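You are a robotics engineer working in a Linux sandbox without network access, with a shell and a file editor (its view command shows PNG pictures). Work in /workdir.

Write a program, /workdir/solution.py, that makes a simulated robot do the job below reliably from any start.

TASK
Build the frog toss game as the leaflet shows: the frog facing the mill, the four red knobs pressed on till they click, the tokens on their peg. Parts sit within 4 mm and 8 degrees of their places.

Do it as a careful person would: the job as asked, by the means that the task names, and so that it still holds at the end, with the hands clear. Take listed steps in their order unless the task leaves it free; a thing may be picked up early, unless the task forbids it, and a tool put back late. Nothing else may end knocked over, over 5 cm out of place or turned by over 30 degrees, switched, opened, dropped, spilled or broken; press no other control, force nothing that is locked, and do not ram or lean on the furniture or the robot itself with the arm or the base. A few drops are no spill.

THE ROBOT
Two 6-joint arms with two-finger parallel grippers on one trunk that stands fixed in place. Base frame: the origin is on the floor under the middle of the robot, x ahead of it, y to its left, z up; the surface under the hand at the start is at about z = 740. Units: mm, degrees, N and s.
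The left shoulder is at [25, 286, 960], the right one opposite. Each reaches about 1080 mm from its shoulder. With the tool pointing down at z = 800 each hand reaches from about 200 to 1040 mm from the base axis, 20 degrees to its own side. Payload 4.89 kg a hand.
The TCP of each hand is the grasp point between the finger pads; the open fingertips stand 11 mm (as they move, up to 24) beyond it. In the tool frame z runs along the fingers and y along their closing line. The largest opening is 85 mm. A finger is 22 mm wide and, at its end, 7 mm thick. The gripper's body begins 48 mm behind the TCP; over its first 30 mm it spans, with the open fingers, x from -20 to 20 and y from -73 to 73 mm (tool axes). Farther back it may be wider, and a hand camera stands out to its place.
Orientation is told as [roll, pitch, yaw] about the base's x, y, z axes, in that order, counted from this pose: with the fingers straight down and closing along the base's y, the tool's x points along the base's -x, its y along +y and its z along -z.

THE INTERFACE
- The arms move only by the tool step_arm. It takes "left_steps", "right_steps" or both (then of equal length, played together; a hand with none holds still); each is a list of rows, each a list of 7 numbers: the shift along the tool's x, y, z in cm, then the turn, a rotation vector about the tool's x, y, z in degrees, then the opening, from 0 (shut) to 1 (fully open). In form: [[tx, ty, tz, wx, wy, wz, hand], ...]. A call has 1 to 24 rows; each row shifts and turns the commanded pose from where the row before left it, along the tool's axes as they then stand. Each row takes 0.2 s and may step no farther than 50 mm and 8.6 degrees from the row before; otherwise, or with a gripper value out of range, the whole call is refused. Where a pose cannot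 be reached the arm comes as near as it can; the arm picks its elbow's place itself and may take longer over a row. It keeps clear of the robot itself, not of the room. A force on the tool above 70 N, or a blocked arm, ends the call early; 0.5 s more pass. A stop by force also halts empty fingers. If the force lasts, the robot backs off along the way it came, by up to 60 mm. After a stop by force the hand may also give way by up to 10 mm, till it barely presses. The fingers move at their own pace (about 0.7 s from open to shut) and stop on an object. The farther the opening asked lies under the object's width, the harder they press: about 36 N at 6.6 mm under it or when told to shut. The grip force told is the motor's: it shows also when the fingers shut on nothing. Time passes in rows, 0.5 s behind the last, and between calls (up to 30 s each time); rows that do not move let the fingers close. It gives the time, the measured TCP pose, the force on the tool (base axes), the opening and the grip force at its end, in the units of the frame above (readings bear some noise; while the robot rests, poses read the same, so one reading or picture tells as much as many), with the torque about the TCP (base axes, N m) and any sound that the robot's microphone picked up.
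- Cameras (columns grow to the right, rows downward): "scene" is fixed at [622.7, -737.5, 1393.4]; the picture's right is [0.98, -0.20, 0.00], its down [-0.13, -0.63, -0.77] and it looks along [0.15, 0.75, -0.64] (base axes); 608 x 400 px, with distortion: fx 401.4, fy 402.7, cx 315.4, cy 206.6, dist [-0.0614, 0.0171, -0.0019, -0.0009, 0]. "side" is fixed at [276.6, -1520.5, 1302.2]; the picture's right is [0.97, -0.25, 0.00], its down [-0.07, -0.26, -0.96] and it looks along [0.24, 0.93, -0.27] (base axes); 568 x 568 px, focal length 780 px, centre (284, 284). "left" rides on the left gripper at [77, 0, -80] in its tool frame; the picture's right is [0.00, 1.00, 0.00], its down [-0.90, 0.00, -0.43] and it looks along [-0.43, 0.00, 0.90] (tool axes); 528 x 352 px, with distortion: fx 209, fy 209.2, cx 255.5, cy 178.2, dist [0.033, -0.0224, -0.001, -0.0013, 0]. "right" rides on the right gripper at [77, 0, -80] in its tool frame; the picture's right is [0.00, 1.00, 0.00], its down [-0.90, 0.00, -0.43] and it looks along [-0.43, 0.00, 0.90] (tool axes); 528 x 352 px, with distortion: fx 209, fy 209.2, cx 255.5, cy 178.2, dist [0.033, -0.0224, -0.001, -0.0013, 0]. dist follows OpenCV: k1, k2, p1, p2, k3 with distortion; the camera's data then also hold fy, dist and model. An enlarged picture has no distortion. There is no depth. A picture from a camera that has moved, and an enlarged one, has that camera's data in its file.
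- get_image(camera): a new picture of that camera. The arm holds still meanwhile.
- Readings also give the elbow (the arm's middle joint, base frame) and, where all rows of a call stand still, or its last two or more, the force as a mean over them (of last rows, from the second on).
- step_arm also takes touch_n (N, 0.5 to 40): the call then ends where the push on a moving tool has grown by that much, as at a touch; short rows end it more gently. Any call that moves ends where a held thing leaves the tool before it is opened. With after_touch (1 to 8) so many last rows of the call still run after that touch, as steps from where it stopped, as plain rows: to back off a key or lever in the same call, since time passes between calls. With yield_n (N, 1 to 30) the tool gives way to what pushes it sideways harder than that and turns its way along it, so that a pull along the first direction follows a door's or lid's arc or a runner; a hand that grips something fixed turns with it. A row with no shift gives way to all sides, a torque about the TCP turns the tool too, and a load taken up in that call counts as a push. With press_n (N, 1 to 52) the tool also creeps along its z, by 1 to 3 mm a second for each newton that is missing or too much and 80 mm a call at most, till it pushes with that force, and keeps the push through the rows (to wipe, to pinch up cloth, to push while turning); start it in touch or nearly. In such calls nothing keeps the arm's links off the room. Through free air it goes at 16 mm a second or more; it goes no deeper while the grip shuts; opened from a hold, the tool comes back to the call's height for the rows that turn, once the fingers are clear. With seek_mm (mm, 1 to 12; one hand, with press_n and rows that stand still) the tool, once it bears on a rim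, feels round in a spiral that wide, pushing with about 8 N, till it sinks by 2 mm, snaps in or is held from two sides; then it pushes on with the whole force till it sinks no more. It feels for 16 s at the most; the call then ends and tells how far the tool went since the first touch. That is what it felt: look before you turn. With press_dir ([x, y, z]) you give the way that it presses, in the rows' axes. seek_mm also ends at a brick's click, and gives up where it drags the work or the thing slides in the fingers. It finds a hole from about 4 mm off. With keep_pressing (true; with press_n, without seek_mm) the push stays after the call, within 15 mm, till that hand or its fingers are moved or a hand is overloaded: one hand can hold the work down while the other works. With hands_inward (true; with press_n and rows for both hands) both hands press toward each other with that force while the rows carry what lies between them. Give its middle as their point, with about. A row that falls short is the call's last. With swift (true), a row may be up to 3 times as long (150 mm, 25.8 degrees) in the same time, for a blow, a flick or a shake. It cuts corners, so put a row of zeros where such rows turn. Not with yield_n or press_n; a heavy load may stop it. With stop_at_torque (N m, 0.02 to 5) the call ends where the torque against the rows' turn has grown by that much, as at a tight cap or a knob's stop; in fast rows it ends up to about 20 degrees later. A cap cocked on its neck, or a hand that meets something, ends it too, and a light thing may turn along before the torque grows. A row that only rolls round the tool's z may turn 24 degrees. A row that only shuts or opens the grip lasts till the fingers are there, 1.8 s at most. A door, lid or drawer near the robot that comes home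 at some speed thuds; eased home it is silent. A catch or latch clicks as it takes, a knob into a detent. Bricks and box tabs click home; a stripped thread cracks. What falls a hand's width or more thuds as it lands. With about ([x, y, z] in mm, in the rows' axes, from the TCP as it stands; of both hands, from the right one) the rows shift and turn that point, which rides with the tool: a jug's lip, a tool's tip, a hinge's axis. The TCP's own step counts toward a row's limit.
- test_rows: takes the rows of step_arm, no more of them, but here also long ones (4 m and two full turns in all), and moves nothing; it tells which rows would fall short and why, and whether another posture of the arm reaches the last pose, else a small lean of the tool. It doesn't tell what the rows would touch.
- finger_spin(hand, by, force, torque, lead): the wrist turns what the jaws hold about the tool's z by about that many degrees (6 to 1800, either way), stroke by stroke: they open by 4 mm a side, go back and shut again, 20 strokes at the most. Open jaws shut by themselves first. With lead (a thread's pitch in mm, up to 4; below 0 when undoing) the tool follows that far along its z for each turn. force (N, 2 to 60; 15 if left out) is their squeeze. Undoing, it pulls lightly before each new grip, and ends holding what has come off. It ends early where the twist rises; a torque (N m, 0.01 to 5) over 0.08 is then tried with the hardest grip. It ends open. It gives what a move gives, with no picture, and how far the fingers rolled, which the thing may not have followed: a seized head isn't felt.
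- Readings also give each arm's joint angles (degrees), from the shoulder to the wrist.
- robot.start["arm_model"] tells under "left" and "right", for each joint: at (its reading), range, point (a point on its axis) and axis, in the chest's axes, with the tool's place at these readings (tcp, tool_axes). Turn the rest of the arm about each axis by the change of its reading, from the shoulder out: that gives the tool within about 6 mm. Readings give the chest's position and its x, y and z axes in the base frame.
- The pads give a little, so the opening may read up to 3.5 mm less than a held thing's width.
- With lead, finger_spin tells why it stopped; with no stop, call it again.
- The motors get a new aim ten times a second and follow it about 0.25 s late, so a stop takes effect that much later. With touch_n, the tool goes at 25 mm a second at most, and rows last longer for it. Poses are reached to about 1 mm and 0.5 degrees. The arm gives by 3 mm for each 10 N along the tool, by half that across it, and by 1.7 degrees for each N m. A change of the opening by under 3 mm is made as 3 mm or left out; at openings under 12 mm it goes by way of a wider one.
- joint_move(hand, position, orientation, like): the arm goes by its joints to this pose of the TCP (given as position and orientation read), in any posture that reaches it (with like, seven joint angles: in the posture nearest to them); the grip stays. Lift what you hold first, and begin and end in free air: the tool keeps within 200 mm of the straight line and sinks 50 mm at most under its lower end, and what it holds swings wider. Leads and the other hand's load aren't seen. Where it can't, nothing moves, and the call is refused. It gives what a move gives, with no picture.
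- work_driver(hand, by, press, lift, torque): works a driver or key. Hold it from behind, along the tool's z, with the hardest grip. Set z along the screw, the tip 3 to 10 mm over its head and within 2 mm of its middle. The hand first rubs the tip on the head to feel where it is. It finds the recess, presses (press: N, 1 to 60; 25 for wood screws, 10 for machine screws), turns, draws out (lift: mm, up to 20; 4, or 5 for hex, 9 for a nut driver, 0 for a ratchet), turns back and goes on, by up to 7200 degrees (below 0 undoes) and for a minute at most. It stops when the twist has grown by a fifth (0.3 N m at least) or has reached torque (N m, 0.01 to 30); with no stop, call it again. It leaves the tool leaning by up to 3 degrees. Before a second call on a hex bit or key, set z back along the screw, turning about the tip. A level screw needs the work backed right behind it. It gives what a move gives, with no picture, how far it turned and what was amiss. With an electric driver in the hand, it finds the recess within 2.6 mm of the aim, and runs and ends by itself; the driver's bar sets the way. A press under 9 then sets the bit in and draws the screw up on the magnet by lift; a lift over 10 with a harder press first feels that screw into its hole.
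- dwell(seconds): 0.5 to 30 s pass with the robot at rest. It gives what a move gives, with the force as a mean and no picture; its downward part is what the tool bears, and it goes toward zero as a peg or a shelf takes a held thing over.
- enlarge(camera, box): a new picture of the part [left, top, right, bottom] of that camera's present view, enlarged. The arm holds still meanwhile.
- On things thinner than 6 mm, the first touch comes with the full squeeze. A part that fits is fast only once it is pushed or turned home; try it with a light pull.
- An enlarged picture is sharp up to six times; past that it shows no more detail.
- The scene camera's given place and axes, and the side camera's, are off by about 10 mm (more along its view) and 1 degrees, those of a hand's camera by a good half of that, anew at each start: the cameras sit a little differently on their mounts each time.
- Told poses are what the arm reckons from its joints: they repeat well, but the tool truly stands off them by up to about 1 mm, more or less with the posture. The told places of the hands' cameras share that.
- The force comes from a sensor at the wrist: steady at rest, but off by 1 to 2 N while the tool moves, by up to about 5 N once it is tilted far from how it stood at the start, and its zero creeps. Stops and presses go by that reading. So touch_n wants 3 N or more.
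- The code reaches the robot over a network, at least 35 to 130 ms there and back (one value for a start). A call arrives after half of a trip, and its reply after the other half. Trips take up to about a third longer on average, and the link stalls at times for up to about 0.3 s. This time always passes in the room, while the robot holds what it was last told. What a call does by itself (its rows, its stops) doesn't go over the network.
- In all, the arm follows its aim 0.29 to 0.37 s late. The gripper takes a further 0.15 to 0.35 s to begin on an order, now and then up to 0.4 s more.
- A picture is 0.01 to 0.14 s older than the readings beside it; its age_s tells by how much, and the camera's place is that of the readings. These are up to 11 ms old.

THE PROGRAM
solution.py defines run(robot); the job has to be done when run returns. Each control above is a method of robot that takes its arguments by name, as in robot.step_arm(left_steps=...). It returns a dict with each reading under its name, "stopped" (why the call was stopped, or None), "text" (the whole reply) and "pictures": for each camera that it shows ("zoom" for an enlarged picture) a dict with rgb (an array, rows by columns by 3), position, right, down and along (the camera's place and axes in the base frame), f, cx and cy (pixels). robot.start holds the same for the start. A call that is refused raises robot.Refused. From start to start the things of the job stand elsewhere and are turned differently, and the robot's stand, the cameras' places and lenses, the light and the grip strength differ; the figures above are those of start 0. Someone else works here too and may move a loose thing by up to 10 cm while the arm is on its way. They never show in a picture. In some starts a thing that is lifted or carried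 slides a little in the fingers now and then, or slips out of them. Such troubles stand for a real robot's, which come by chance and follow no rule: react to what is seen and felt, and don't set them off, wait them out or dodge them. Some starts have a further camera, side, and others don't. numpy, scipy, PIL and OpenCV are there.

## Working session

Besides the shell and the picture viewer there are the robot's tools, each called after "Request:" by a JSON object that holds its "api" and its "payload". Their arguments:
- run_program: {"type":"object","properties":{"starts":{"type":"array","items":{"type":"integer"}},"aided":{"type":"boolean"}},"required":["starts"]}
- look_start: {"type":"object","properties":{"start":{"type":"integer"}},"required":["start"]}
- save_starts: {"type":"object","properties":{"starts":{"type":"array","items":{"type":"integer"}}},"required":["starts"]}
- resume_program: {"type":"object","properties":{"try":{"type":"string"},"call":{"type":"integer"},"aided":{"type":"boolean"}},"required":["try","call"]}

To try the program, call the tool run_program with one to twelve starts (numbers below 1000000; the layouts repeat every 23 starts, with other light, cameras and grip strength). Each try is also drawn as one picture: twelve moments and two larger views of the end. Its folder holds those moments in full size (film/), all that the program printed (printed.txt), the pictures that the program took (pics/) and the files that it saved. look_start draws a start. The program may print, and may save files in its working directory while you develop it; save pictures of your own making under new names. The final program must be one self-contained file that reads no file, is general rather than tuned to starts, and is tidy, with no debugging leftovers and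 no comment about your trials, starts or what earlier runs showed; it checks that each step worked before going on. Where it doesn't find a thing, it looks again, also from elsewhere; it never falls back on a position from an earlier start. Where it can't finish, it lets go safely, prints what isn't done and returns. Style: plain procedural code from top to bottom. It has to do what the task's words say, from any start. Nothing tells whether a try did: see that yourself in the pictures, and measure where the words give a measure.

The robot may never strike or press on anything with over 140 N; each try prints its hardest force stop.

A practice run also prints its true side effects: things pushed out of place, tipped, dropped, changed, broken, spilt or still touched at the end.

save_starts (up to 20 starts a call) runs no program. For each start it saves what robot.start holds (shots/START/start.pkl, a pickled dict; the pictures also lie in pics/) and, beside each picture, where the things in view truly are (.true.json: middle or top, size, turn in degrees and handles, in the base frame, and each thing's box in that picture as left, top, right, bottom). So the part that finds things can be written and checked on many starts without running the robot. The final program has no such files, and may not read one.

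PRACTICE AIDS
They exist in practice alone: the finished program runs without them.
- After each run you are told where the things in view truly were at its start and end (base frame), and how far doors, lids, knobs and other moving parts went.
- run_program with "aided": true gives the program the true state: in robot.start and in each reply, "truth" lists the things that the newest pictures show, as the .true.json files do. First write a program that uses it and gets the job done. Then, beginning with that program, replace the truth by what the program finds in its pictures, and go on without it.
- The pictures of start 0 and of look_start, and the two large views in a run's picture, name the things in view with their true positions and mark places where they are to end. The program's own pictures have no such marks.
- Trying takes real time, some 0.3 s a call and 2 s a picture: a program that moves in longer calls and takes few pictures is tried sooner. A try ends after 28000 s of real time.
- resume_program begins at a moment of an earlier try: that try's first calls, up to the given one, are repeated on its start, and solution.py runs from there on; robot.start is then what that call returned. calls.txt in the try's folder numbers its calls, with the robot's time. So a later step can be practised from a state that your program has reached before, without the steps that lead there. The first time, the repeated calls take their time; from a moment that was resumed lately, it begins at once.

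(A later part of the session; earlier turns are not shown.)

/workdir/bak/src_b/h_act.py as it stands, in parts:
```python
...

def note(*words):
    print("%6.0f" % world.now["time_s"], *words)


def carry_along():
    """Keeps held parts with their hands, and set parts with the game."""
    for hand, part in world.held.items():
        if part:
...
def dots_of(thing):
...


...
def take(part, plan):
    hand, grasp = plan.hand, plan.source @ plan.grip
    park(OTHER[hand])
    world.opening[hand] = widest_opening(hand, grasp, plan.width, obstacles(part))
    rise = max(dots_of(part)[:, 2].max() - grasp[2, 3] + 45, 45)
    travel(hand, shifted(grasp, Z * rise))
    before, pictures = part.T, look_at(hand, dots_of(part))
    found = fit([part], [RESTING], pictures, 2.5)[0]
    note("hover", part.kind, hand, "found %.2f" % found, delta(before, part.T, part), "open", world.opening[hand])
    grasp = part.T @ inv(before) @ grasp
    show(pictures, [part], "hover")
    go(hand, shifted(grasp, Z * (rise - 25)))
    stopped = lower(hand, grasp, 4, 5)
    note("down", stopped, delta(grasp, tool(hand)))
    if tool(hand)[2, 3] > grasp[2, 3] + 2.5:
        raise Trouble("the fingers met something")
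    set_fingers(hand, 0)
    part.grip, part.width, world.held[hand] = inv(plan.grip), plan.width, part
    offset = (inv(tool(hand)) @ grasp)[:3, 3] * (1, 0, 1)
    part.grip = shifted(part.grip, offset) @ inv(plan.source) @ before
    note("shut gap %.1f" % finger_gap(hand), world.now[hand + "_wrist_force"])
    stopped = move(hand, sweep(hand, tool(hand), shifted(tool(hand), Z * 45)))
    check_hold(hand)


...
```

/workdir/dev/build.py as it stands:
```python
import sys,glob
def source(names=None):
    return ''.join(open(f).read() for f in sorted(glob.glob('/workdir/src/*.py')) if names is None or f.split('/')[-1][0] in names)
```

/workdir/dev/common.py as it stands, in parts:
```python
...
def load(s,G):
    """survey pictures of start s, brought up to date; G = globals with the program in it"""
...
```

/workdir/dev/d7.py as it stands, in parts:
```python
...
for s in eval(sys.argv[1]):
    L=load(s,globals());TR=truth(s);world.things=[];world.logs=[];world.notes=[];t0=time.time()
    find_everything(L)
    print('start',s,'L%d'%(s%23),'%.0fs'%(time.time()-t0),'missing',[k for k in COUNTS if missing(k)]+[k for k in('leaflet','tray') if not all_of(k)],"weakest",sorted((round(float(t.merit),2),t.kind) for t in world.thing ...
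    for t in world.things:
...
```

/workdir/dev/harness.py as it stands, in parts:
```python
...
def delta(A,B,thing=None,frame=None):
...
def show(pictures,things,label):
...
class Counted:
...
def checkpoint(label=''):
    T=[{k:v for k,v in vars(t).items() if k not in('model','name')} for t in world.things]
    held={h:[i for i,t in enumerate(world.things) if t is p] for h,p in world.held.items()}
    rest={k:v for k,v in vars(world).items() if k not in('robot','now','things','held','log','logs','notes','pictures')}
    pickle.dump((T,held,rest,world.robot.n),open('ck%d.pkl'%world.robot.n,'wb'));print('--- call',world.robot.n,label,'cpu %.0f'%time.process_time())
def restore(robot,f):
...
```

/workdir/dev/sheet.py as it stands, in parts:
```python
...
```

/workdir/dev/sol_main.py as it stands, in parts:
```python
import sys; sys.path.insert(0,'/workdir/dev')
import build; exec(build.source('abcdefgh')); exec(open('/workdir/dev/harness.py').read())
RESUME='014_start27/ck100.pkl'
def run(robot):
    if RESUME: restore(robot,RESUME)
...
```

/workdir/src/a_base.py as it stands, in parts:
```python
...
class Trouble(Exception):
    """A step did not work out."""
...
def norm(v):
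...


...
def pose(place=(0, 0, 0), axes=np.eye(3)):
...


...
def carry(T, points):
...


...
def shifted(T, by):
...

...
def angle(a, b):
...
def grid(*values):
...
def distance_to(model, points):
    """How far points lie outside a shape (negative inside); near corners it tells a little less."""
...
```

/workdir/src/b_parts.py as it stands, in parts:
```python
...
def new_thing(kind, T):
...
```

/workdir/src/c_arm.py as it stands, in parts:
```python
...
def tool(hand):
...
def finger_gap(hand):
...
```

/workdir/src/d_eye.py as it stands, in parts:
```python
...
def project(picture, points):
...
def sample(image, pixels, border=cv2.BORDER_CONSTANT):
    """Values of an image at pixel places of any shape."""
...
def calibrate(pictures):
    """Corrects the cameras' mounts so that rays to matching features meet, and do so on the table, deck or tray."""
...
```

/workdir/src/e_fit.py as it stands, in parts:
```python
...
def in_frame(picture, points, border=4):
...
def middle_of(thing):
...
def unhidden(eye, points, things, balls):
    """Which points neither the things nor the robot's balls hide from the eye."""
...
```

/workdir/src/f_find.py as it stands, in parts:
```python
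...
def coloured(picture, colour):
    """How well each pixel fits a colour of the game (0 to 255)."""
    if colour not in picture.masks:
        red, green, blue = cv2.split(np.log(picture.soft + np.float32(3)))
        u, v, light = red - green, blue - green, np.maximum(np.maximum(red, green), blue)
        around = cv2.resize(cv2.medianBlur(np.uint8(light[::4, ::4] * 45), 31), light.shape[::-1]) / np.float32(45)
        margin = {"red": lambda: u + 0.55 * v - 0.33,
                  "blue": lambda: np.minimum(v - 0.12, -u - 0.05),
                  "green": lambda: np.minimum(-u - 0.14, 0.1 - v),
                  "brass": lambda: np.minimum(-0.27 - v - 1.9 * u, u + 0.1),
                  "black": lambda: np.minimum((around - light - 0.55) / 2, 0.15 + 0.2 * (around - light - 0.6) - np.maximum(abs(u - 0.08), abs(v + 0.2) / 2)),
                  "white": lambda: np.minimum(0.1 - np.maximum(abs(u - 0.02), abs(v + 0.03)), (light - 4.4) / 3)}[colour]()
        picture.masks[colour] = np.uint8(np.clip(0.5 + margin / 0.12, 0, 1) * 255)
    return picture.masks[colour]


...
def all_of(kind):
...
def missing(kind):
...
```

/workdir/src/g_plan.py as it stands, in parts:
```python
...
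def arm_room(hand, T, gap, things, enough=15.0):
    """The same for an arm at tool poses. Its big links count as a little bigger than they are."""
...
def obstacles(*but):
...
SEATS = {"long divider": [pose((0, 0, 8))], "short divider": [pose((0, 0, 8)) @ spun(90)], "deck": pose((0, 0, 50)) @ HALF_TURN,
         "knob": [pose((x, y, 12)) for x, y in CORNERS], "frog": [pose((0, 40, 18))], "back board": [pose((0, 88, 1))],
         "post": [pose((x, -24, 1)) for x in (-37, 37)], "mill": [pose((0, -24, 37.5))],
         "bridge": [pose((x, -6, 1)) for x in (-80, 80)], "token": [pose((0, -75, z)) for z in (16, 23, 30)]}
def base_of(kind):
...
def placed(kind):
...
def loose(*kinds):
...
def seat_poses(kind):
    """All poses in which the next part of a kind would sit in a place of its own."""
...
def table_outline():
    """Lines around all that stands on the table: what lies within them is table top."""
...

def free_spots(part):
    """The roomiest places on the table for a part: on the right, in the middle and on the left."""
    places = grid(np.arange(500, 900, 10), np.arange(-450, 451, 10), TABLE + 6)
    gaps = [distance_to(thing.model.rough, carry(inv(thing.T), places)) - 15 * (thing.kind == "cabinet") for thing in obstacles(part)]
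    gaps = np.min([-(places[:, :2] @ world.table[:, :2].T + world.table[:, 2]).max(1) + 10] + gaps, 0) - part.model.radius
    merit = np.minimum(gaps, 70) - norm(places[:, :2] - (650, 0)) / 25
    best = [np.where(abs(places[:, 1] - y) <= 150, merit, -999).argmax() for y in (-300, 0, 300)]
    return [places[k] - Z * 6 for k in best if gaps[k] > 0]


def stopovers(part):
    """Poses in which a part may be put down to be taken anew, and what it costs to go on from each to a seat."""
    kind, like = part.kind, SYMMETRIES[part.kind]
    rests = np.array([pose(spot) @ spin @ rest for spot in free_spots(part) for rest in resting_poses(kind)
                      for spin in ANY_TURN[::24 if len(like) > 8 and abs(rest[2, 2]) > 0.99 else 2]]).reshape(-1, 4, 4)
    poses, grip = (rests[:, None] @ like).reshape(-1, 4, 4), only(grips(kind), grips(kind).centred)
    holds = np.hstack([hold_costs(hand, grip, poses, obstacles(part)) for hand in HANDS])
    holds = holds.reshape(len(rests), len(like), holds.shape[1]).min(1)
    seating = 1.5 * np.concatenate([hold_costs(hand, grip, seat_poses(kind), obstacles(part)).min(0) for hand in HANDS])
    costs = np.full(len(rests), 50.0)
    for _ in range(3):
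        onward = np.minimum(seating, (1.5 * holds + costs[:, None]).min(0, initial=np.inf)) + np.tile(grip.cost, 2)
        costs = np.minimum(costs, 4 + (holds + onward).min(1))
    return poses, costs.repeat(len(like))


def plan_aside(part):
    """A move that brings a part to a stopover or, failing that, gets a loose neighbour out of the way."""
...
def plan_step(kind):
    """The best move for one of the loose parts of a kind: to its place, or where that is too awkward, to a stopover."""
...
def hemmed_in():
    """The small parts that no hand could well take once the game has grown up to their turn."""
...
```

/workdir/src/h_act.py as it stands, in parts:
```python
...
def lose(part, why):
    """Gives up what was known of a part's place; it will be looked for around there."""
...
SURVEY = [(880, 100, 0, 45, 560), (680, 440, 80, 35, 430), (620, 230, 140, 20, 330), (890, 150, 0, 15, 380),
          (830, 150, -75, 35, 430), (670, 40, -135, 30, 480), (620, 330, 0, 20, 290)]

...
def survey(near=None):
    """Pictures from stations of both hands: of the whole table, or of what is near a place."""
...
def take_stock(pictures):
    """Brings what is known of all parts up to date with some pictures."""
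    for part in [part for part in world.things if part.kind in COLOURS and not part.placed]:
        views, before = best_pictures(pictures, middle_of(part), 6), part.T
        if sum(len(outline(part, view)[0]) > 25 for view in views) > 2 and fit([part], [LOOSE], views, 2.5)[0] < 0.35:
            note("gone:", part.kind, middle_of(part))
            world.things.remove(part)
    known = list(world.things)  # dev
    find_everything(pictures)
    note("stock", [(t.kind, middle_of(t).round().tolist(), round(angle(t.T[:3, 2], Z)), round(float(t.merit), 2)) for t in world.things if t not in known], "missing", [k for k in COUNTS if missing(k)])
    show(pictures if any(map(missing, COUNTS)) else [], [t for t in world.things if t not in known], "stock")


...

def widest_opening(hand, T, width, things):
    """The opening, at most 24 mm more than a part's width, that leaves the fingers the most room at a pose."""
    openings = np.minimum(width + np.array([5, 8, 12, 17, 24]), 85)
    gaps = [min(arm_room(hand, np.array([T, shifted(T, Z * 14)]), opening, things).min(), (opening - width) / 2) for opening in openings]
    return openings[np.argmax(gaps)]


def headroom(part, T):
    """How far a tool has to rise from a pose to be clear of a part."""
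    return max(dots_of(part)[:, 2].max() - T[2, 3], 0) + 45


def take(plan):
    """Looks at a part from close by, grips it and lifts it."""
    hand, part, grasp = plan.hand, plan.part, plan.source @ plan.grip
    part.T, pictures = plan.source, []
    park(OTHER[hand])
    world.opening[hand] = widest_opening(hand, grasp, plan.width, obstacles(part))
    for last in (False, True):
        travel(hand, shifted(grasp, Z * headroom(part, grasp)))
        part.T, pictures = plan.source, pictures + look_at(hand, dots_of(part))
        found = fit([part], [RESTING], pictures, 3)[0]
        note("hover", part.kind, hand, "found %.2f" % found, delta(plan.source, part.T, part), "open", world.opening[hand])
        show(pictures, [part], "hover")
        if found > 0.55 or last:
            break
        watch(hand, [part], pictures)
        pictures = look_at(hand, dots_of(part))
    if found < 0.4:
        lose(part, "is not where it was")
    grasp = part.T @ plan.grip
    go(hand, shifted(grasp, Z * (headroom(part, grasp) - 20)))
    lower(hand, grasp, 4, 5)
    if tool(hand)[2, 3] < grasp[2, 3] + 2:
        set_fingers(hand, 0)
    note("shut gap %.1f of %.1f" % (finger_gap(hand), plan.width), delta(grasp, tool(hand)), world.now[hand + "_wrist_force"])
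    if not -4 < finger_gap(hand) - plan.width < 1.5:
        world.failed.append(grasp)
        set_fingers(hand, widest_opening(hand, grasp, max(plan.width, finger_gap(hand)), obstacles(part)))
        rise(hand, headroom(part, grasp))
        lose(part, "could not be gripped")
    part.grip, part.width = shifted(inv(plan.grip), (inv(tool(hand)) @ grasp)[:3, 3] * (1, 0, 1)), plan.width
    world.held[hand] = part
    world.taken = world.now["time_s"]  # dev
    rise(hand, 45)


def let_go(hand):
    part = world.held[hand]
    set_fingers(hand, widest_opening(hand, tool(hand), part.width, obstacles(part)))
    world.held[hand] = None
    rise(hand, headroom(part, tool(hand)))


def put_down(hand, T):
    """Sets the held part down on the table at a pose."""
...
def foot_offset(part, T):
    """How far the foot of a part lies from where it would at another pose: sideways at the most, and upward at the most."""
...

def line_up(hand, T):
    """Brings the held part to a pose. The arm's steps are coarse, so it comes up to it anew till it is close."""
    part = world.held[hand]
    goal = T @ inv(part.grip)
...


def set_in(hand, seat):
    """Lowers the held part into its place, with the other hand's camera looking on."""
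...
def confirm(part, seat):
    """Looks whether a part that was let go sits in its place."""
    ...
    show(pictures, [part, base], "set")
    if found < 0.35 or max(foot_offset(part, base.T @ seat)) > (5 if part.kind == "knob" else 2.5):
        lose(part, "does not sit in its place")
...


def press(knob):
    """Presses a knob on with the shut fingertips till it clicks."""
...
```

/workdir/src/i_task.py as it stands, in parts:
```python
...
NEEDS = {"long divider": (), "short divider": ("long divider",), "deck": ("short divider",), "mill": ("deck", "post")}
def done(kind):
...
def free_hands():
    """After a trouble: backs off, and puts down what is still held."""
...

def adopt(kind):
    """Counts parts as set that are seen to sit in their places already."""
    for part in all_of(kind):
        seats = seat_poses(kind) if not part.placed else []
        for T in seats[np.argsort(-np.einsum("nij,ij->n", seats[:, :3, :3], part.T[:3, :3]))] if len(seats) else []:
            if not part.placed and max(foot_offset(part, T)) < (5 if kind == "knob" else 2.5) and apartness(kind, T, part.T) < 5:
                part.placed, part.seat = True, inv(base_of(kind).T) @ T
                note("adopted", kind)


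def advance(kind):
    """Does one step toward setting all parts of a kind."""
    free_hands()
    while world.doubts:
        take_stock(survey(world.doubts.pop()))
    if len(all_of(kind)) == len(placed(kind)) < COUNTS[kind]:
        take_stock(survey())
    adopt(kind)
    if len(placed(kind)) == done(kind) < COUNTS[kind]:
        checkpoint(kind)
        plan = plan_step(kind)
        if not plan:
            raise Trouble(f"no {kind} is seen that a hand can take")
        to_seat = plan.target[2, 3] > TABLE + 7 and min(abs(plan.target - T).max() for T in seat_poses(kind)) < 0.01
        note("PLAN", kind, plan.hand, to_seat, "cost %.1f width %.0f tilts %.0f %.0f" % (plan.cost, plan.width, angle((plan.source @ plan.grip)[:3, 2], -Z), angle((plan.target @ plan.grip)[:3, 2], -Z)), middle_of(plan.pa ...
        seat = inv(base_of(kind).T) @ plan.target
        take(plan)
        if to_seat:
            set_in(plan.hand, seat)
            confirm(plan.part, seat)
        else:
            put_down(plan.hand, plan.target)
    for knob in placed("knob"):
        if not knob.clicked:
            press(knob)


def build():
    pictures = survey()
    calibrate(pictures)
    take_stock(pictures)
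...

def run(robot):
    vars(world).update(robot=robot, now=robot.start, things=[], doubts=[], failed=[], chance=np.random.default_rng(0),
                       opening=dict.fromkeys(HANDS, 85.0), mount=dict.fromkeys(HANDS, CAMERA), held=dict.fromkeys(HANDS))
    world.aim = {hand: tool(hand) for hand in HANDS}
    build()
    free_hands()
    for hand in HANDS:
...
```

View /workdir/m.png

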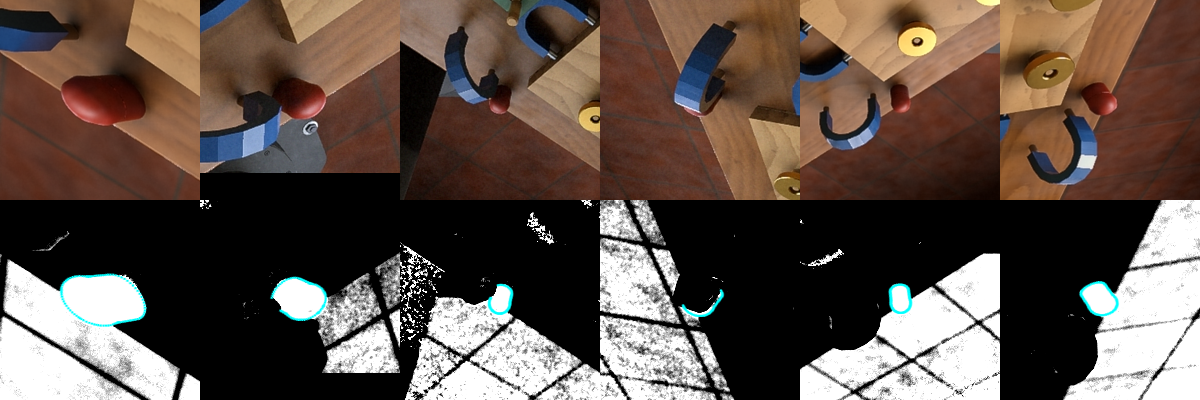

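```bash
cd /workdir/dev; export OMP_NUM_THREADS=1; cat > t5.py <<'E'
from common import *
import build; exec(build.source('abcdefg'))
for s in (23,25,27,29,31,33,36,38,40,42,45,57):
    L=load(s,globals());world.things=[new_thing(*w) for w in pickle.load(open('W%d.pkl'%s,'rb'))]
    def marg(p,P):
        P=P[in_frame(p,P)]
        if not len(P): return []
        P=P[unhidden(p.eye[:3,3],P,[t for t in world.things if t.kind!='knob'],p.balls)]
        if not len(P): return []
        r,g,b=np.log(sample(p.soft,project(p,P))+3.).T;return list((r-g)+.55*(b-g)-.33)
    K=np.vstack([middle_of(k)+grid((-3,3),(-3,3),(-3,3)) for k in all_of('knob')]);F=grid(np.arange(0,400,20),np.arange(-300,300,30),0)
    a=sum((marg(p,K) for p in L),[]);b=sum((marg(p,F) for p in L),[])
    print(s,np.percentile(a,[5,20,50,80]),np.percentile(b,[20,50,80,95]) if b else None)
E
python t5.py 2>&1 | head -20| cut -c1-250
```

```text
23 [0.16 0.32 0.43 0.49] [-0.25 -0.24 -0.23 -0.21]
25 [0.21 0.39 0.52 0.58] [-0.28 -0.18 -0.03  0.03]
27 [0.19 0.36 0.51 0.58] [-0.19 -0.18 -0.16 -0.13]
29 [0.25 0.39 0.52 0.6 ] [-0.25 -0.18 -0.16  0.01]
31 [0.23 0.36 0.51 0.61] [-0.21 -0.19 -0.16 -0.14]
33 [0.23 0.41 0.56 0.64] [-0.22 -0.19 -0.17 -0.16]
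36 [0.19 0.4  0.52 0.61] [-0.26 -0.24 -0.23 -0.21]
38 [0.33 0.43 0.53 0.62] [-0.34 -0.23 -0.21 -0.05]
40 [0.13 0.32 0.56 0.66] [-0.22 -0.2  -0.16 -0.13]
42 [-0.    0.24  0.55  0.63] [-0.21 -0.18 -0.16 -0.15]
45 [0.25 0.36 0.5  0.57] [-0.34 -0.23 -0.09  0.01]
57 [0.22 0.42 0.59 0.65] [-0.3  -0.2  -0.18 -0.03]
```

```bash
cd /workdir; python - <<'E'
def sub(f,a,b):
    s=open(f).read(); assert s.count(a)==1,(f,a); open(f,'w').write(s.replace(a,b))
sub('src/f_find.py','''"red": lambda: u + 0.55 * v - 0.33,''','''"red": lambda: np.minimum(u + 0.55 * v - 0.33, (u + 0.55 * v - 0.3) / 6),''')
sub('src/h_act.py','''(670, 40, -135, 30, 480), (620, 330, 0, 20, 290)]''','''(670, 40, -135, 30, 480), (620, 330, 0, 20, 290), (560, 110, -15, 28, 330)]''')
s=open('src/g_plan.py').read()
i=s.index('def free_spots(');j=s.index('def stopovers(')
s=s[:i]+'''def free_spots(part):
    """The roomiest places for a part: on the table's right, middle and left, and on the tray."""
    places = grid(np.arange(500, 900, 10), np.arange(-450, 451, 10), TABLE)
    gaps = 10 - (places[:, :2] @ world.table[:, :2].T + world.table[:, 2]).max(1)
    zones = [abs(places[:, 1] - y) <= 150 for y in (-300, 0, 300)]
    for tray in all_of("tray"):
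        flat = carry(tray.T, [(-70, -195, 16), (0, -195, 16), (70, -195, 16), (10, -130, 16), (70, -130, 16)])
        places, gaps = np.vstack([places, flat]), np.r_[gaps, np.full(len(flat), 65)]
        zones = [np.r_[zone, np.zeros(len(flat), bool)] for zone in zones] + [places[:, 2] > TABLE]
    for thing in obstacles(part):
        apart = distance_to(thing.model.rough, carry(inv(thing.T), places + Z * 6)) - 15 * (thing.kind == "cabinet")
        gaps = np.where((thing.kind == "tray") & (places[:, 2] > TABLE), gaps, np.minimum(gaps, apart))
    merit = np.minimum(gaps - part.model.radius, 70) - norm(places[:, :2] - (650, 0)) / 25
    best = [np.where(zone, merit, -999).argmax() for zone in zones]
    return [places[k] for k in best if gaps[k] > part.model.radius]


'''+s[j:]
open('src/g_plan.py','w').write(s)
f='src/i_task.py';s=open(f).read()
i=s.index('def adopt(');j=s.index('def run(')
s=s[:i]+'''def adopt(kind):
    """Counts parts as set that are seen to sit in their places already."""
    for part in loose(kind):
        T = min(seat_poses(kind), key=lambda T: norm(carry(T, part.model.dots) - dots_of(part)).sum())
        if sits(part, T):
            part.placed, part.seat = True, inv(base_of(kind).T) @ T
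            note("adopted", kind)


def carry_out(plan):
    part = plan.part
    note("PLAN", part.kind, plan.hand, "seat" if plan.seats else "aside to %s t%.0f" % (plan.target[:3, 3].round(), angle(plan.target[:3, 2], Z)), "cost %.1f width %.0f tilts %.0f %.0f" % (plan.cost, plan.width, angle((plan.source @ plan.grip)[:3, 2], -Z), angle((plan.target @ plan.grip)[:3, 2], -Z)), middle_of(part).round())
    seat = inv(base_of(part.kind).T) @ plan.target
    take(plan)
    if plan.seats:
        set_in(plan.hand, seat)
        confirm(part, seat)
    else:
        put_down(plan.hand, plan.target)


def settle(kind):
    """Empties the hands and looks anew wherever something is in doubt or a part of a kind is missing."""
    free_hands()
    while world.doubts:
        take_stock(survey(world.doubts.pop()))
    if missing(kind) and not loose(kind):
        take_stock(survey())
    adopt(kind)


def advance(kind):
    """Does one step toward setting all parts of a kind."""
    settle(kind)
    checkpoint(kind)
    if len(placed(kind)) == done(kind) < COUNTS[kind]:
        plan = plan_step(kind)
        if plan:
            carry_out(plan)
        elif loose(kind):
            lose(loose(kind)[0], "lies where no hand can take it")
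        else:
            raise Trouble(f"no {kind} is found")
    for knob in placed("knob"):
        if not knob.clicked:
            press(knob)


def make_room():
    """Moves parts aside that the growing game would shut in."""
    for part in hemmed_in():
        plan = plan_aside(part)
        if plan:
            carry_out(plan)


def attempt(step, *details):
    """Tries a step, and tells whether it went without trouble."""
    try:
        step(*details)
    except Trouble as trouble:
        note("TROUBLE", trouble)
        return False
    return True


def build():
    if not world.things:  # dev
      pictures = survey()  # dev
      calibrate(pictures)  # dev
      take_stock(pictures)  # dev
      world.table = table_outline()  # dev
      attempt(make_room)  # dev
    for kind in SEATS:
        patience = 4 + COUNTS[kind]
        while done(kind) < COUNTS[kind] and patience > 0 and all(done(k) == COUNTS[k] for k in NEEDS.get(kind, ["deck"])):
            patience -= 0.25 if attempt(advance, kind) else 1


'''+s[j:]
s=s.replace('''    world.aim = {hand: tool(hand) for hand in HANDS}\n''','''    world.aim = {hand: tool(hand) for hand in HANDS}\n    begin(robot)  # dev\n''')
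open(f,'w').write(s)
f='src/h_act.py'
sub(f,'''    part.T, pictures = plan.source, []
''','''    before, pictures = part.T, []
''')
sub(f,'''part.T, pictures = plan.source, pictures + look_at''','''part.T, pictures = before, pictures + look_at''')
sub(f,'delta(plan.source, part.T, part)','delta(before, part.T, part)')
sub(f,'    grasp = part.T @ plan.grip\n','    grasp = part.T @ inv(before) @ grasp\n')
s=open(f).read()
i=s.index('def widest_opening(');j=s.index('def headroom(')
s=s[:i]+'''def widest_opening(hand, T, width):
    """The opening, at most 24 mm more than a part's width, that leaves the fingers the most room at a pose."""
    openings = np.minimum(width + np.array([4.5, 6, 8, 12, 15, 19, 24]), 85)
    gaps = [arm_room(hand, np.array([T, shifted(T, Z * 14)]), opening, world.things).min() for opening in openings]
    return openings[np.argmax(gaps + np.minimum(openings - width, 12) / 8)]


'''+s[j:]
s=s.replace('widest_opening(hand, grasp, plan.width, obstacles(part))','widest_opening(hand, grasp, plan.width)').replace('max(plan.width, finger_gap(hand)), obstacles(part))','max(plan.width, finger_gap(hand)))').replace('widest_opening(hand, tool(hand), part.width, obstacles(part))','widest_opening(hand, tool(hand), part.width)')
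s=s.replace('''    if found < 0.35 or max(foot_offset(part, base.T @ seat)) > (5 if part.kind == "knob" else 2.5):''','''    if found < 0.35 or not sits(part, base.T @ seat):''')
s=s.replace('''def line_up(''','''def sits(part, T):
    """Whether a part is in the place of a pose. A knob stands a little high till it is pressed."""
    aside, above = foot_offset(part, T)
    leaning = 0 if part.kind == "mill" else angle(part.T[:3, 2], T[:3, 2])
    return aside < 2.5 and -3 < above < (5 if part.kind == "knob" else 2.5) and leaning < 7


def line_up(''')
open(f,'w').write(s)
s=open('dev/harness.py').read()
s+='''
def note(*words):
    print("%5.0f"%world.now["time_s"],*words,flush=True)
def begin(robot):
    world.robot=Counted(robot)
    if RESUME: restore(robot,RESUME)
'''
s=s.replace("print('--- call',world.robot.n,label,'cpu %.0f'%time.process_time())","print('--- call',world.robot.n,'cpu %.0f'%time.process_time())").replace("world.logs=[];world.notes=[]","pass")
open('dev/harness.py','w').write(s)
open('solution.py','w').write('''import sys; sys.path.insert(0,'/workdir/dev')
import build as B_; exec(compile(B_.source(),'program','exec')); exec(open('/workdir/dev/harness.py').read())
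RESUME=None
''')
E
cp solution.py dev/sol_main.py; cd dev; sed -i 's/"weakest",sorted((round(float(t.merit),2),t.kind) for t in world.things)\[:3\]/[(round(float(t.merit),2),t.kind) for t in world.things if t.merit<.95]/' d7.py; bash all.sh | head -50
```

```text
start 36 L13 25s missing [] []
start 37 L14 32s missing [] [(0.89, 'frog')]
start 38 L15 24s missing [] []
start 39 L16 25s missing [] []
start 40 L17 26s missing [] [(0.91, 'frog')]
 mill [ 509.9 -197.1  750.9] d 3.7 tilt 89/0 yaw -92/85.0 low 735.7 <<<
start 42 L19 31s missing [] [(0.86, 'knob'), (0.95, 'post')]
start 44 L21 24s missing [] [(0.92, 'mill')]
start 45 L22 24s missing [] []
start 48 L2 27s missing [] []
start 57 L11 24s missing [] []
start 23 L0 19s missing ['knob'] []
start 24 L1 23s missing [] []
start 25 L2 23s missing [] [(0.91, 'frog')]
start 26 L3 21s missing [] []
start 27 L4 22s missing [] [(0.94, 'post')]
start 28 L5 24s missing [] []
 knob [790.7 -17.3 748.8] d 0.5 tilt 94/88 yaw -3/11.0 low 739.2 <<<
start 29 L6 24s missing [] [(0.92, 'frog')]
start 30 L7 22s missing [] []
start 31 L8 21s missing [] []
start 32 L9 22s missing [] [(0.94, 'frog')]
start 33 L10 27s missing [] [(0.92, 'frog'), (0.92, 'post'), (0.9, 'post')]
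 knob [ 677.2 -403.3  748. ] d 1.6 tilt 84/88 yaw -44/133.0 low 737.7 <<<
start 34 L11 24s missing [] []
```

```bash
cd /workdir; sed -i 's/show(pictures if any(map(missing, COUNTS)) else \[\], /show(pictures, /' src/h_act.py
python - <<'E'
import sys;sys.path.insert(0,'dev');import build;compile(build.source(),'p','exec');print('ok')
E
df -h /workdir | tail -1
```

```text
ok
/dev/vda        252G  4.3G   77G   6% /
```

Request:
{"api": "run_program", "payload": {"starts": [58,59,60,61,62,63,64,65,66,67,68,69]}}

```text
start 58: the program did not end by itself; ended at 67 s after 114 calls; force stops 0; side effects: none; picture: runs/021_start58/film.png
truly, at the start (base frame, mm): green game cabinet middle [656.0, 267.0, 776.0], turned 178.0 degrees; long divider middle [843.0, 502.0, 767.0], turned -84.0 degrees; short divider middle [799.0, 497.0, 767.0], turned -84.0 degrees; cream game deck middle [636.0, 571.0, 763.0], turned -82.0 degrees; green back board middle [835.0, -55.0, 790.0], turned -90.0 degrees; brass frog middle [908.0, 38.0, 767.0], turned 41.0 degrees; black mill post middle [909.0, 274.0, 762.0], turned -37.0 degrees; blue bridge middle [522.0, 9.0, 768.0], turned 54.0 degrees; black mill post middle [773.0, 132.0, 762.0], turned 52.0 degrees; blue bridge middle [660.0, -271.0, 768.0], turned -69.0 degrees; red paddle mill middle [653.0, 5.0, 770.0], turned 174.0 degrees; brass token middle [573.0, 20.0, 769.0], turned -90.0 degrees; brass token middle [573.0, -55.0, 769.0], turned -90.0 degrees; brass token middle [573.0, -130.0, 769.0], turned -90.0 degrees; red corner knob middle [875.0, 219.0, 753.0], turned -66.0 degrees; red corner knob middle [877.0, 141.0, 753.0], turned -13.0 degrees
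truly, at the end (base frame, mm): green game cabinet middle [656.0, 267.0, 776.0], turned 178.0 degrees; long divider middle [843.0, 502.0, 767.0], turned -84.0 degrees; short divider middle [799.0, 497.0, 767.0], turned -84.0 degrees; cream game deck middle [636.0, 571.0, 763.0], turned -82.0 degrees; green back board middle [835.0, -55.0, 790.0], turned -90.0 degrees; brass frog middle [908.0, 38.0, 767.0], turned 41.0 degrees; black mill post middle [909.0, 274.0, 762.0], turned -37.0 degrees; blue bridge middle [522.0, 9.0, 768.0], turned 54.0 degrees; black mill post middle [773.0, 132.0, 762.0], turned 52.0 degrees; blue bridge middle [660.0, -271.0, 768.0], turned -69.0 degrees; red paddle mill middle [653.0, 5.0, 770.0], turned 174.0 degrees; brass token middle [573.0, 20.0, 769.0], turned -90.0 degrees; brass token middle [573.0, -55.0, 769.0], turned -90.0 degrees; brass token middle [573.0, -130.0, 769.0], turned -90.0 degrees; red corner knob middle [875.0, 219.0, 753.0], turned -66.0 degrees; red corner knob middle [877.0, 141.0, 753.0], turned -13.0 degrees

start 59: the program did not end by itself; ended at 71 s after 114 calls; force stops 0; side effects: none; picture: runs/021_start59/film.png
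truly, at the start (base frame, mm): green game cabinet middle [741.0, 214.0, 776.0], turned 175.0 degrees; long divider middle [936.0, 443.0, 767.0], turned -91.0 degrees; short divider middle [892.0, 444.0, 767.0], turned -91.0 degrees; cream game deck middle [653.0, 567.0, 763.0], turned -94.0 degrees; green back board middle [835.0, -155.0, 790.0], turned -90.0 degrees; brass frog middle [670.0, 72.0, 758.0], turned 54.0 degrees; black mill post middle [546.0, 134.0, 762.0], turned -157.0 degrees; blue bridge middle [670.0, -355.0, 768.0], turned -63.0 degrees; black mill post middle [784.0, 9.0, 746.0], turned 133.0 degrees; blue bridge middle [772.0, 59.0, 768.0], turned 131.0 degrees; red paddle mill middle [905.0, -165.0, 754.0], turned -110.0 degrees; brass token middle [573.0, -80.0, 769.0], turned -90.0 degrees; brass token middle [573.0, -155.0, 769.0], turned -90.0 degrees; brass token middle [573.0, -230.0, 769.0], turned -90.0 degrees; red corner knob middle [895.0, -7.0, 753.0], turned -70.0 degrees; red corner knob middle [667.0, -313.0, 749.0], turned -115.0 degrees
truly, at the end (base frame, mm): green game cabinet middle [741.0, 214.0, 776.0], turned 175.0 degrees; long divider middle [936.0, 443.0, 767.0], turned -91.0 degrees; short divider middle [892.0, 444.0, 767.0], turned -91.0 degrees; cream game deck middle [653.0, 567.0, 763.0], turned -94.0 degrees; green back board middle [835.0, -155.0, 790.0], turned -90.0 degrees; brass frog middle [670.0, 72.0, 758.0], turned 54.0 degrees; black mill post middle [546.0, 134.0, 762.0], turned -157.0 degrees; blue bridge middle [670.0, -355.0, 768.0], turned -63.0 degrees; black mill post middle [784.0, 9.0, 746.0], turned 133.0 degrees; blue bridge middle [772.0, 59.0, 768.0], turned 131.0 degrees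; red paddle mill middle [905.0, -165.0, 754.0], turned -110.0 degrees; brass token middle [573.0, -80.0, 769.0], turned -90.0 degrees; brass token middle [573.0, -155.0, 769.0], turned -90.0 degrees; brass token middle [573.0, -230.0, 769.0], turned -90.0 degrees; red corner knob middle [895.0, -7.0, 753.0], turned -70.0 degrees; red corner knob middle [667.0, -313.0, 749.0], turned -115.0 degrees

start 60: the program crashed; ended at 1059 s after 870 calls; force stops 0; side effects: sapo token2 is still touched; picture: runs/021_start60/film.png
truly, at the start (base frame, mm): green game cabinet middle [722.0, 64.0, 776.0], turned -118.0 degrees; long divider middle [912.0, 358.0, 767.0], turned -84.0 degrees; short divider middle [869.0, 353.0, 767.0], turned -84.0 degrees; cream game deck middle [701.0, 390.0, 763.0], turned -93.0 degrees; green back board middle [865.0, -241.0, 790.0], turned -89.0 degrees; brass frog middle [1073.0, -189.0, 767.0], turned -54.0 degrees; black mill post middle [940.0, 69.0, 762.0], turned 175.0 degrees; blue bridge middle [904.0, -39.0, 768.0], turned -90.0 degrees; black mill post middle [952.0, -182.0, 762.0], turned -79.0 degrees; blue bridge middle [738.0, -472.0, 768.0], turned 68.0 degrees; red paddle mill middle [725.0, -191.0, 770.0], turned 63.0 degrees; brass token middle [602.0, -171.0, 769.0], turned -89.0 degrees; brass token middle [603.0, -246.0, 769.0], turned -89.0 degrees; brass token middle [605.0, -321.0, 769.0], turned -89.0 degrees; red corner knob middle [796.0, -457.0, 753.0], turned -74.0 degrees; red corner knob middle [849.0, -365.0, 765.0], turned 70.0 degrees
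truly, at the end (base frame, mm): green game cabinet middle [726.0, 66.0, 776.0], turned -117.0 degrees; long divider middle [726.0, 66.0, 767.0], turned -117.0 degrees; short divider middle [725.0, 66.0, 767.0], turned -27.0 degrees; cream game deck middle [726.0, 66.0, 813.0], turned -117.0 degrees; green back board middle [805.0, 26.0, 836.0], turned -117.0 degrees; brass frog middle [760.0, 49.0, 835.0], turned -116.0 degrees; black mill post middle [688.0, 43.0, 813.0], turned -116.0 degrees; blue bridge middle [757.0, 140.0, 819.0], turned 63.0 degrees; black mill post middle [721.0, 110.0, 813.0], turned -115.0 degrees; blue bridge middle [685.0, -3.0, 819.0], turned 64.0 degrees; red paddle mill middle [704.0, 77.0, 828.0], turned 63.0 degrees; brass token middle [602.0, -171.0, 769.0], turned -89.0 degrees; brass token middle [659.0, 100.0, 886.0], turned 19.0 degrees; brass token middle [605.0, -321.0, 769.0], turned -89.0 degrees; red corner knob middle [596.0, 8.0, 815.0], turned -168.0 degrees; red corner knob middle [847.0, -365.0, 765.0], turned 151.0 degrees
0.29] [-0.3, 0.2, 0.6]
  937 TROUBLE the left arm finds no clear way
  951 put down [ 0.70  0.28  0.15 |-0.10 -0.10 -0.03]
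--- call 811 cpu 148
  955 PLAN bridge left seat cost 2.0 width 14 tilts 0 0 [729. 340. 768.]
  957 hover bridge left found 0.92 [-0.67 -0.19  0.16 | 0.05 -0.41  0.15] open 38.0
         (v69: 1)
  963 shut gap 13.9 of 14.0 [ 0.03  0.34  0.27 | 0.15 -0.29 -0.14] [-0.3, 0.9, 0.8]
  975 look [0.84 0.85] 1 part [-0.23 -0.00  1.00 | 0.42  0.74 -0.24] base [-0.67  0.82  0.00 | 0.00 -0.00 -0.00]
         (v70: 4)
  977 look [0.87 0.87] 1 part [-0.04 -0.15 -0.23 | 0.03 -0.00 -0.05] base [-0.07 -0.01  0.00 | 0.00 -0.00 -0.00]
         (v71: 4)
  985 lined [ 0.20  0.01 -0.38 |-0.13 -0.01 -0.04] foot 0.22
  988 entry 0 False [ 0.40 -0.09 -5.48 |-0.13 -0.01 -0.04] [0.0, 0.3, 0.2]
  990 down False [ 0.10  0.01 -0.18 |-0.13 -0.01 -0.04] [0.2, -0.1, 0.4]
  990 look [0.87 0.84] 1 part [ 0.06 -0.00  0.00 |-0.10 -0.01  0.02] base [-0.06 -0.00  0.00 | 0.00 -0.00  0.00]
         (v72: 4)
  990 foot [ 0.1 -0.1]
  994 SET bridge 0.92 [-0.24  0.10 -0.27 |-0.02 -0.01 -0.05] [ 0.3 -0.3]
         (v73: 4)
 1001 knob touch left [ 0.50 -0.37  0.44 | 0.05  0.09  0.20]
 1007 pressed 52 False [ 1.50 -0.67 -0.16 |-0.52 -1.31  0.20]
 1008 TROUBLE the knob has not clicked
--- call 853 cpu 150
 1008 PLAN token left seat cost 2.0 width 32 tilts 1 0 [ 603. -247.  769.]
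 1037 hover token left found 0.91 [ 0.11  0.55 -0.23 |-0.58  2.06 -0.77] open 56.0
         (v74: 1)
 1042 shut gap 30.7 of 32.0 [ 0.50 -0.44  0.46 |-0.07  0.03  0.18] [-0.3, -0.1, 3.1]
 1056 look [0.71 0.87] 1 part [-0.30  0.10  0.01 |-1.01 -0.91 -0.01] base [ 0.70 -0.01  0.00 |-0.00  0.00  0.12]
         (v75: 4)
 1056 TROUBLE the token sits askew in the fingers
 1059 TROUBLE there is no place to put the token down
 1059 TROUBLE there is no place to put the token down
 1059 TROUBLE there is no place to put the token down
 1059 TROUBLE there is no place to put the token down
 1059 TROUBLE there is no place to put the token down
 1059 TROUBLE there is no place to put the token down
Traceback (most recent call last):
  File "program", line 1751, in run
  File "program", line 1663, in free_hands
  File "program", line 1500, in put_away
<run_path>.Trouble: there is no place to put the token down

start 61: the program did not end by itself; ended at 69 s after 114 calls; force stops 0; side effects: none; picture: runs/021_start61/film.png
truly, at the start (base frame, mm): green game cabinet middle [780.0, 157.0, 776.0], turned -82.0 degrees; long divider middle [950.0, 449.0, 767.0], turned -107.0 degrees; short divider middle [908.0, 462.0, 767.0], turned -107.0 degrees; cream game deck middle [702.0, 492.0, 763.0], turned -88.0 degrees; green back board middle [885.0, -155.0, 790.0], turned -90.0 degrees; brass frog middle [619.0, 95.0, 767.0], turned -21.0 degrees; black mill post middle [838.0, 10.0, 746.0], turned 90.0 degrees; blue bridge middle [626.0, -338.0, 768.0], turned -27.0 degrees; black mill post middle [923.0, 25.0, 762.0], turned 75.0 degrees; blue bridge middle [822.0, -365.0, 768.0], turned 112.0 degrees; red paddle mill middle [724.0, -2.0, 754.0],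 turned -1.0 degrees; brass token middle [623.0, -80.0, 769.0], turned -90.0 degrees; brass token middle [623.0, -155.0, 769.0], turned -90.0 degrees; brass token middle [623.0, -230.0, 769.0], turned -90.0 degrees; red corner knob middle [961.0, -133.0, 753.0], turned -91.0 degrees; red corner knob middle [610.0, 182.0, 753.0], turned -164.0 degrees
truly, at the end (base frame, mm): green game cabinet middle [780.0, 157.0, 776.0], turned -82.0 degrees; long divider middle [950.0, 449.0, 767.0], turned -107.0 degrees; short divider middle [908.0, 462.0, 767.0], turned -107.0 degrees; cream game deck middle [702.0, 492.0, 763.0], turned -88.0 degrees; green back board middle [885.0, -155.0, 790.0], turned -90.0 degrees; brass frog middle [619.0, 95.0, 767.0], turned -21.0 degrees; black mill post middle [838.0, 10.0, 746.0], turned 90.0 degrees; blue bridge middle [626.0, -338.0, 768.0], turned -27.0 degrees; black mill post middle [923.0, 25.0, 762.0], turned 75.0 degrees; blue bridge middle [822.0, -365.0, 768.0], turned 112.0 degrees; red paddle mill middle [724.0, -2.0, 754.0], turned -1.0 degrees; brass token middle [623.0, -80.0, 769.0], turned -90.0 degrees; brass token middle [623.0, -155.0, 769.0], turned -90.0 degrees; brass token middle [623.0, -230.0, 769.0], turned -90.0 degrees; red corner knob middle [961.0, -133.0, 753.0], turned -91.0 degrees; red corner knob middle [610.0, 182.0, 753.0], turned -164.0 degrees
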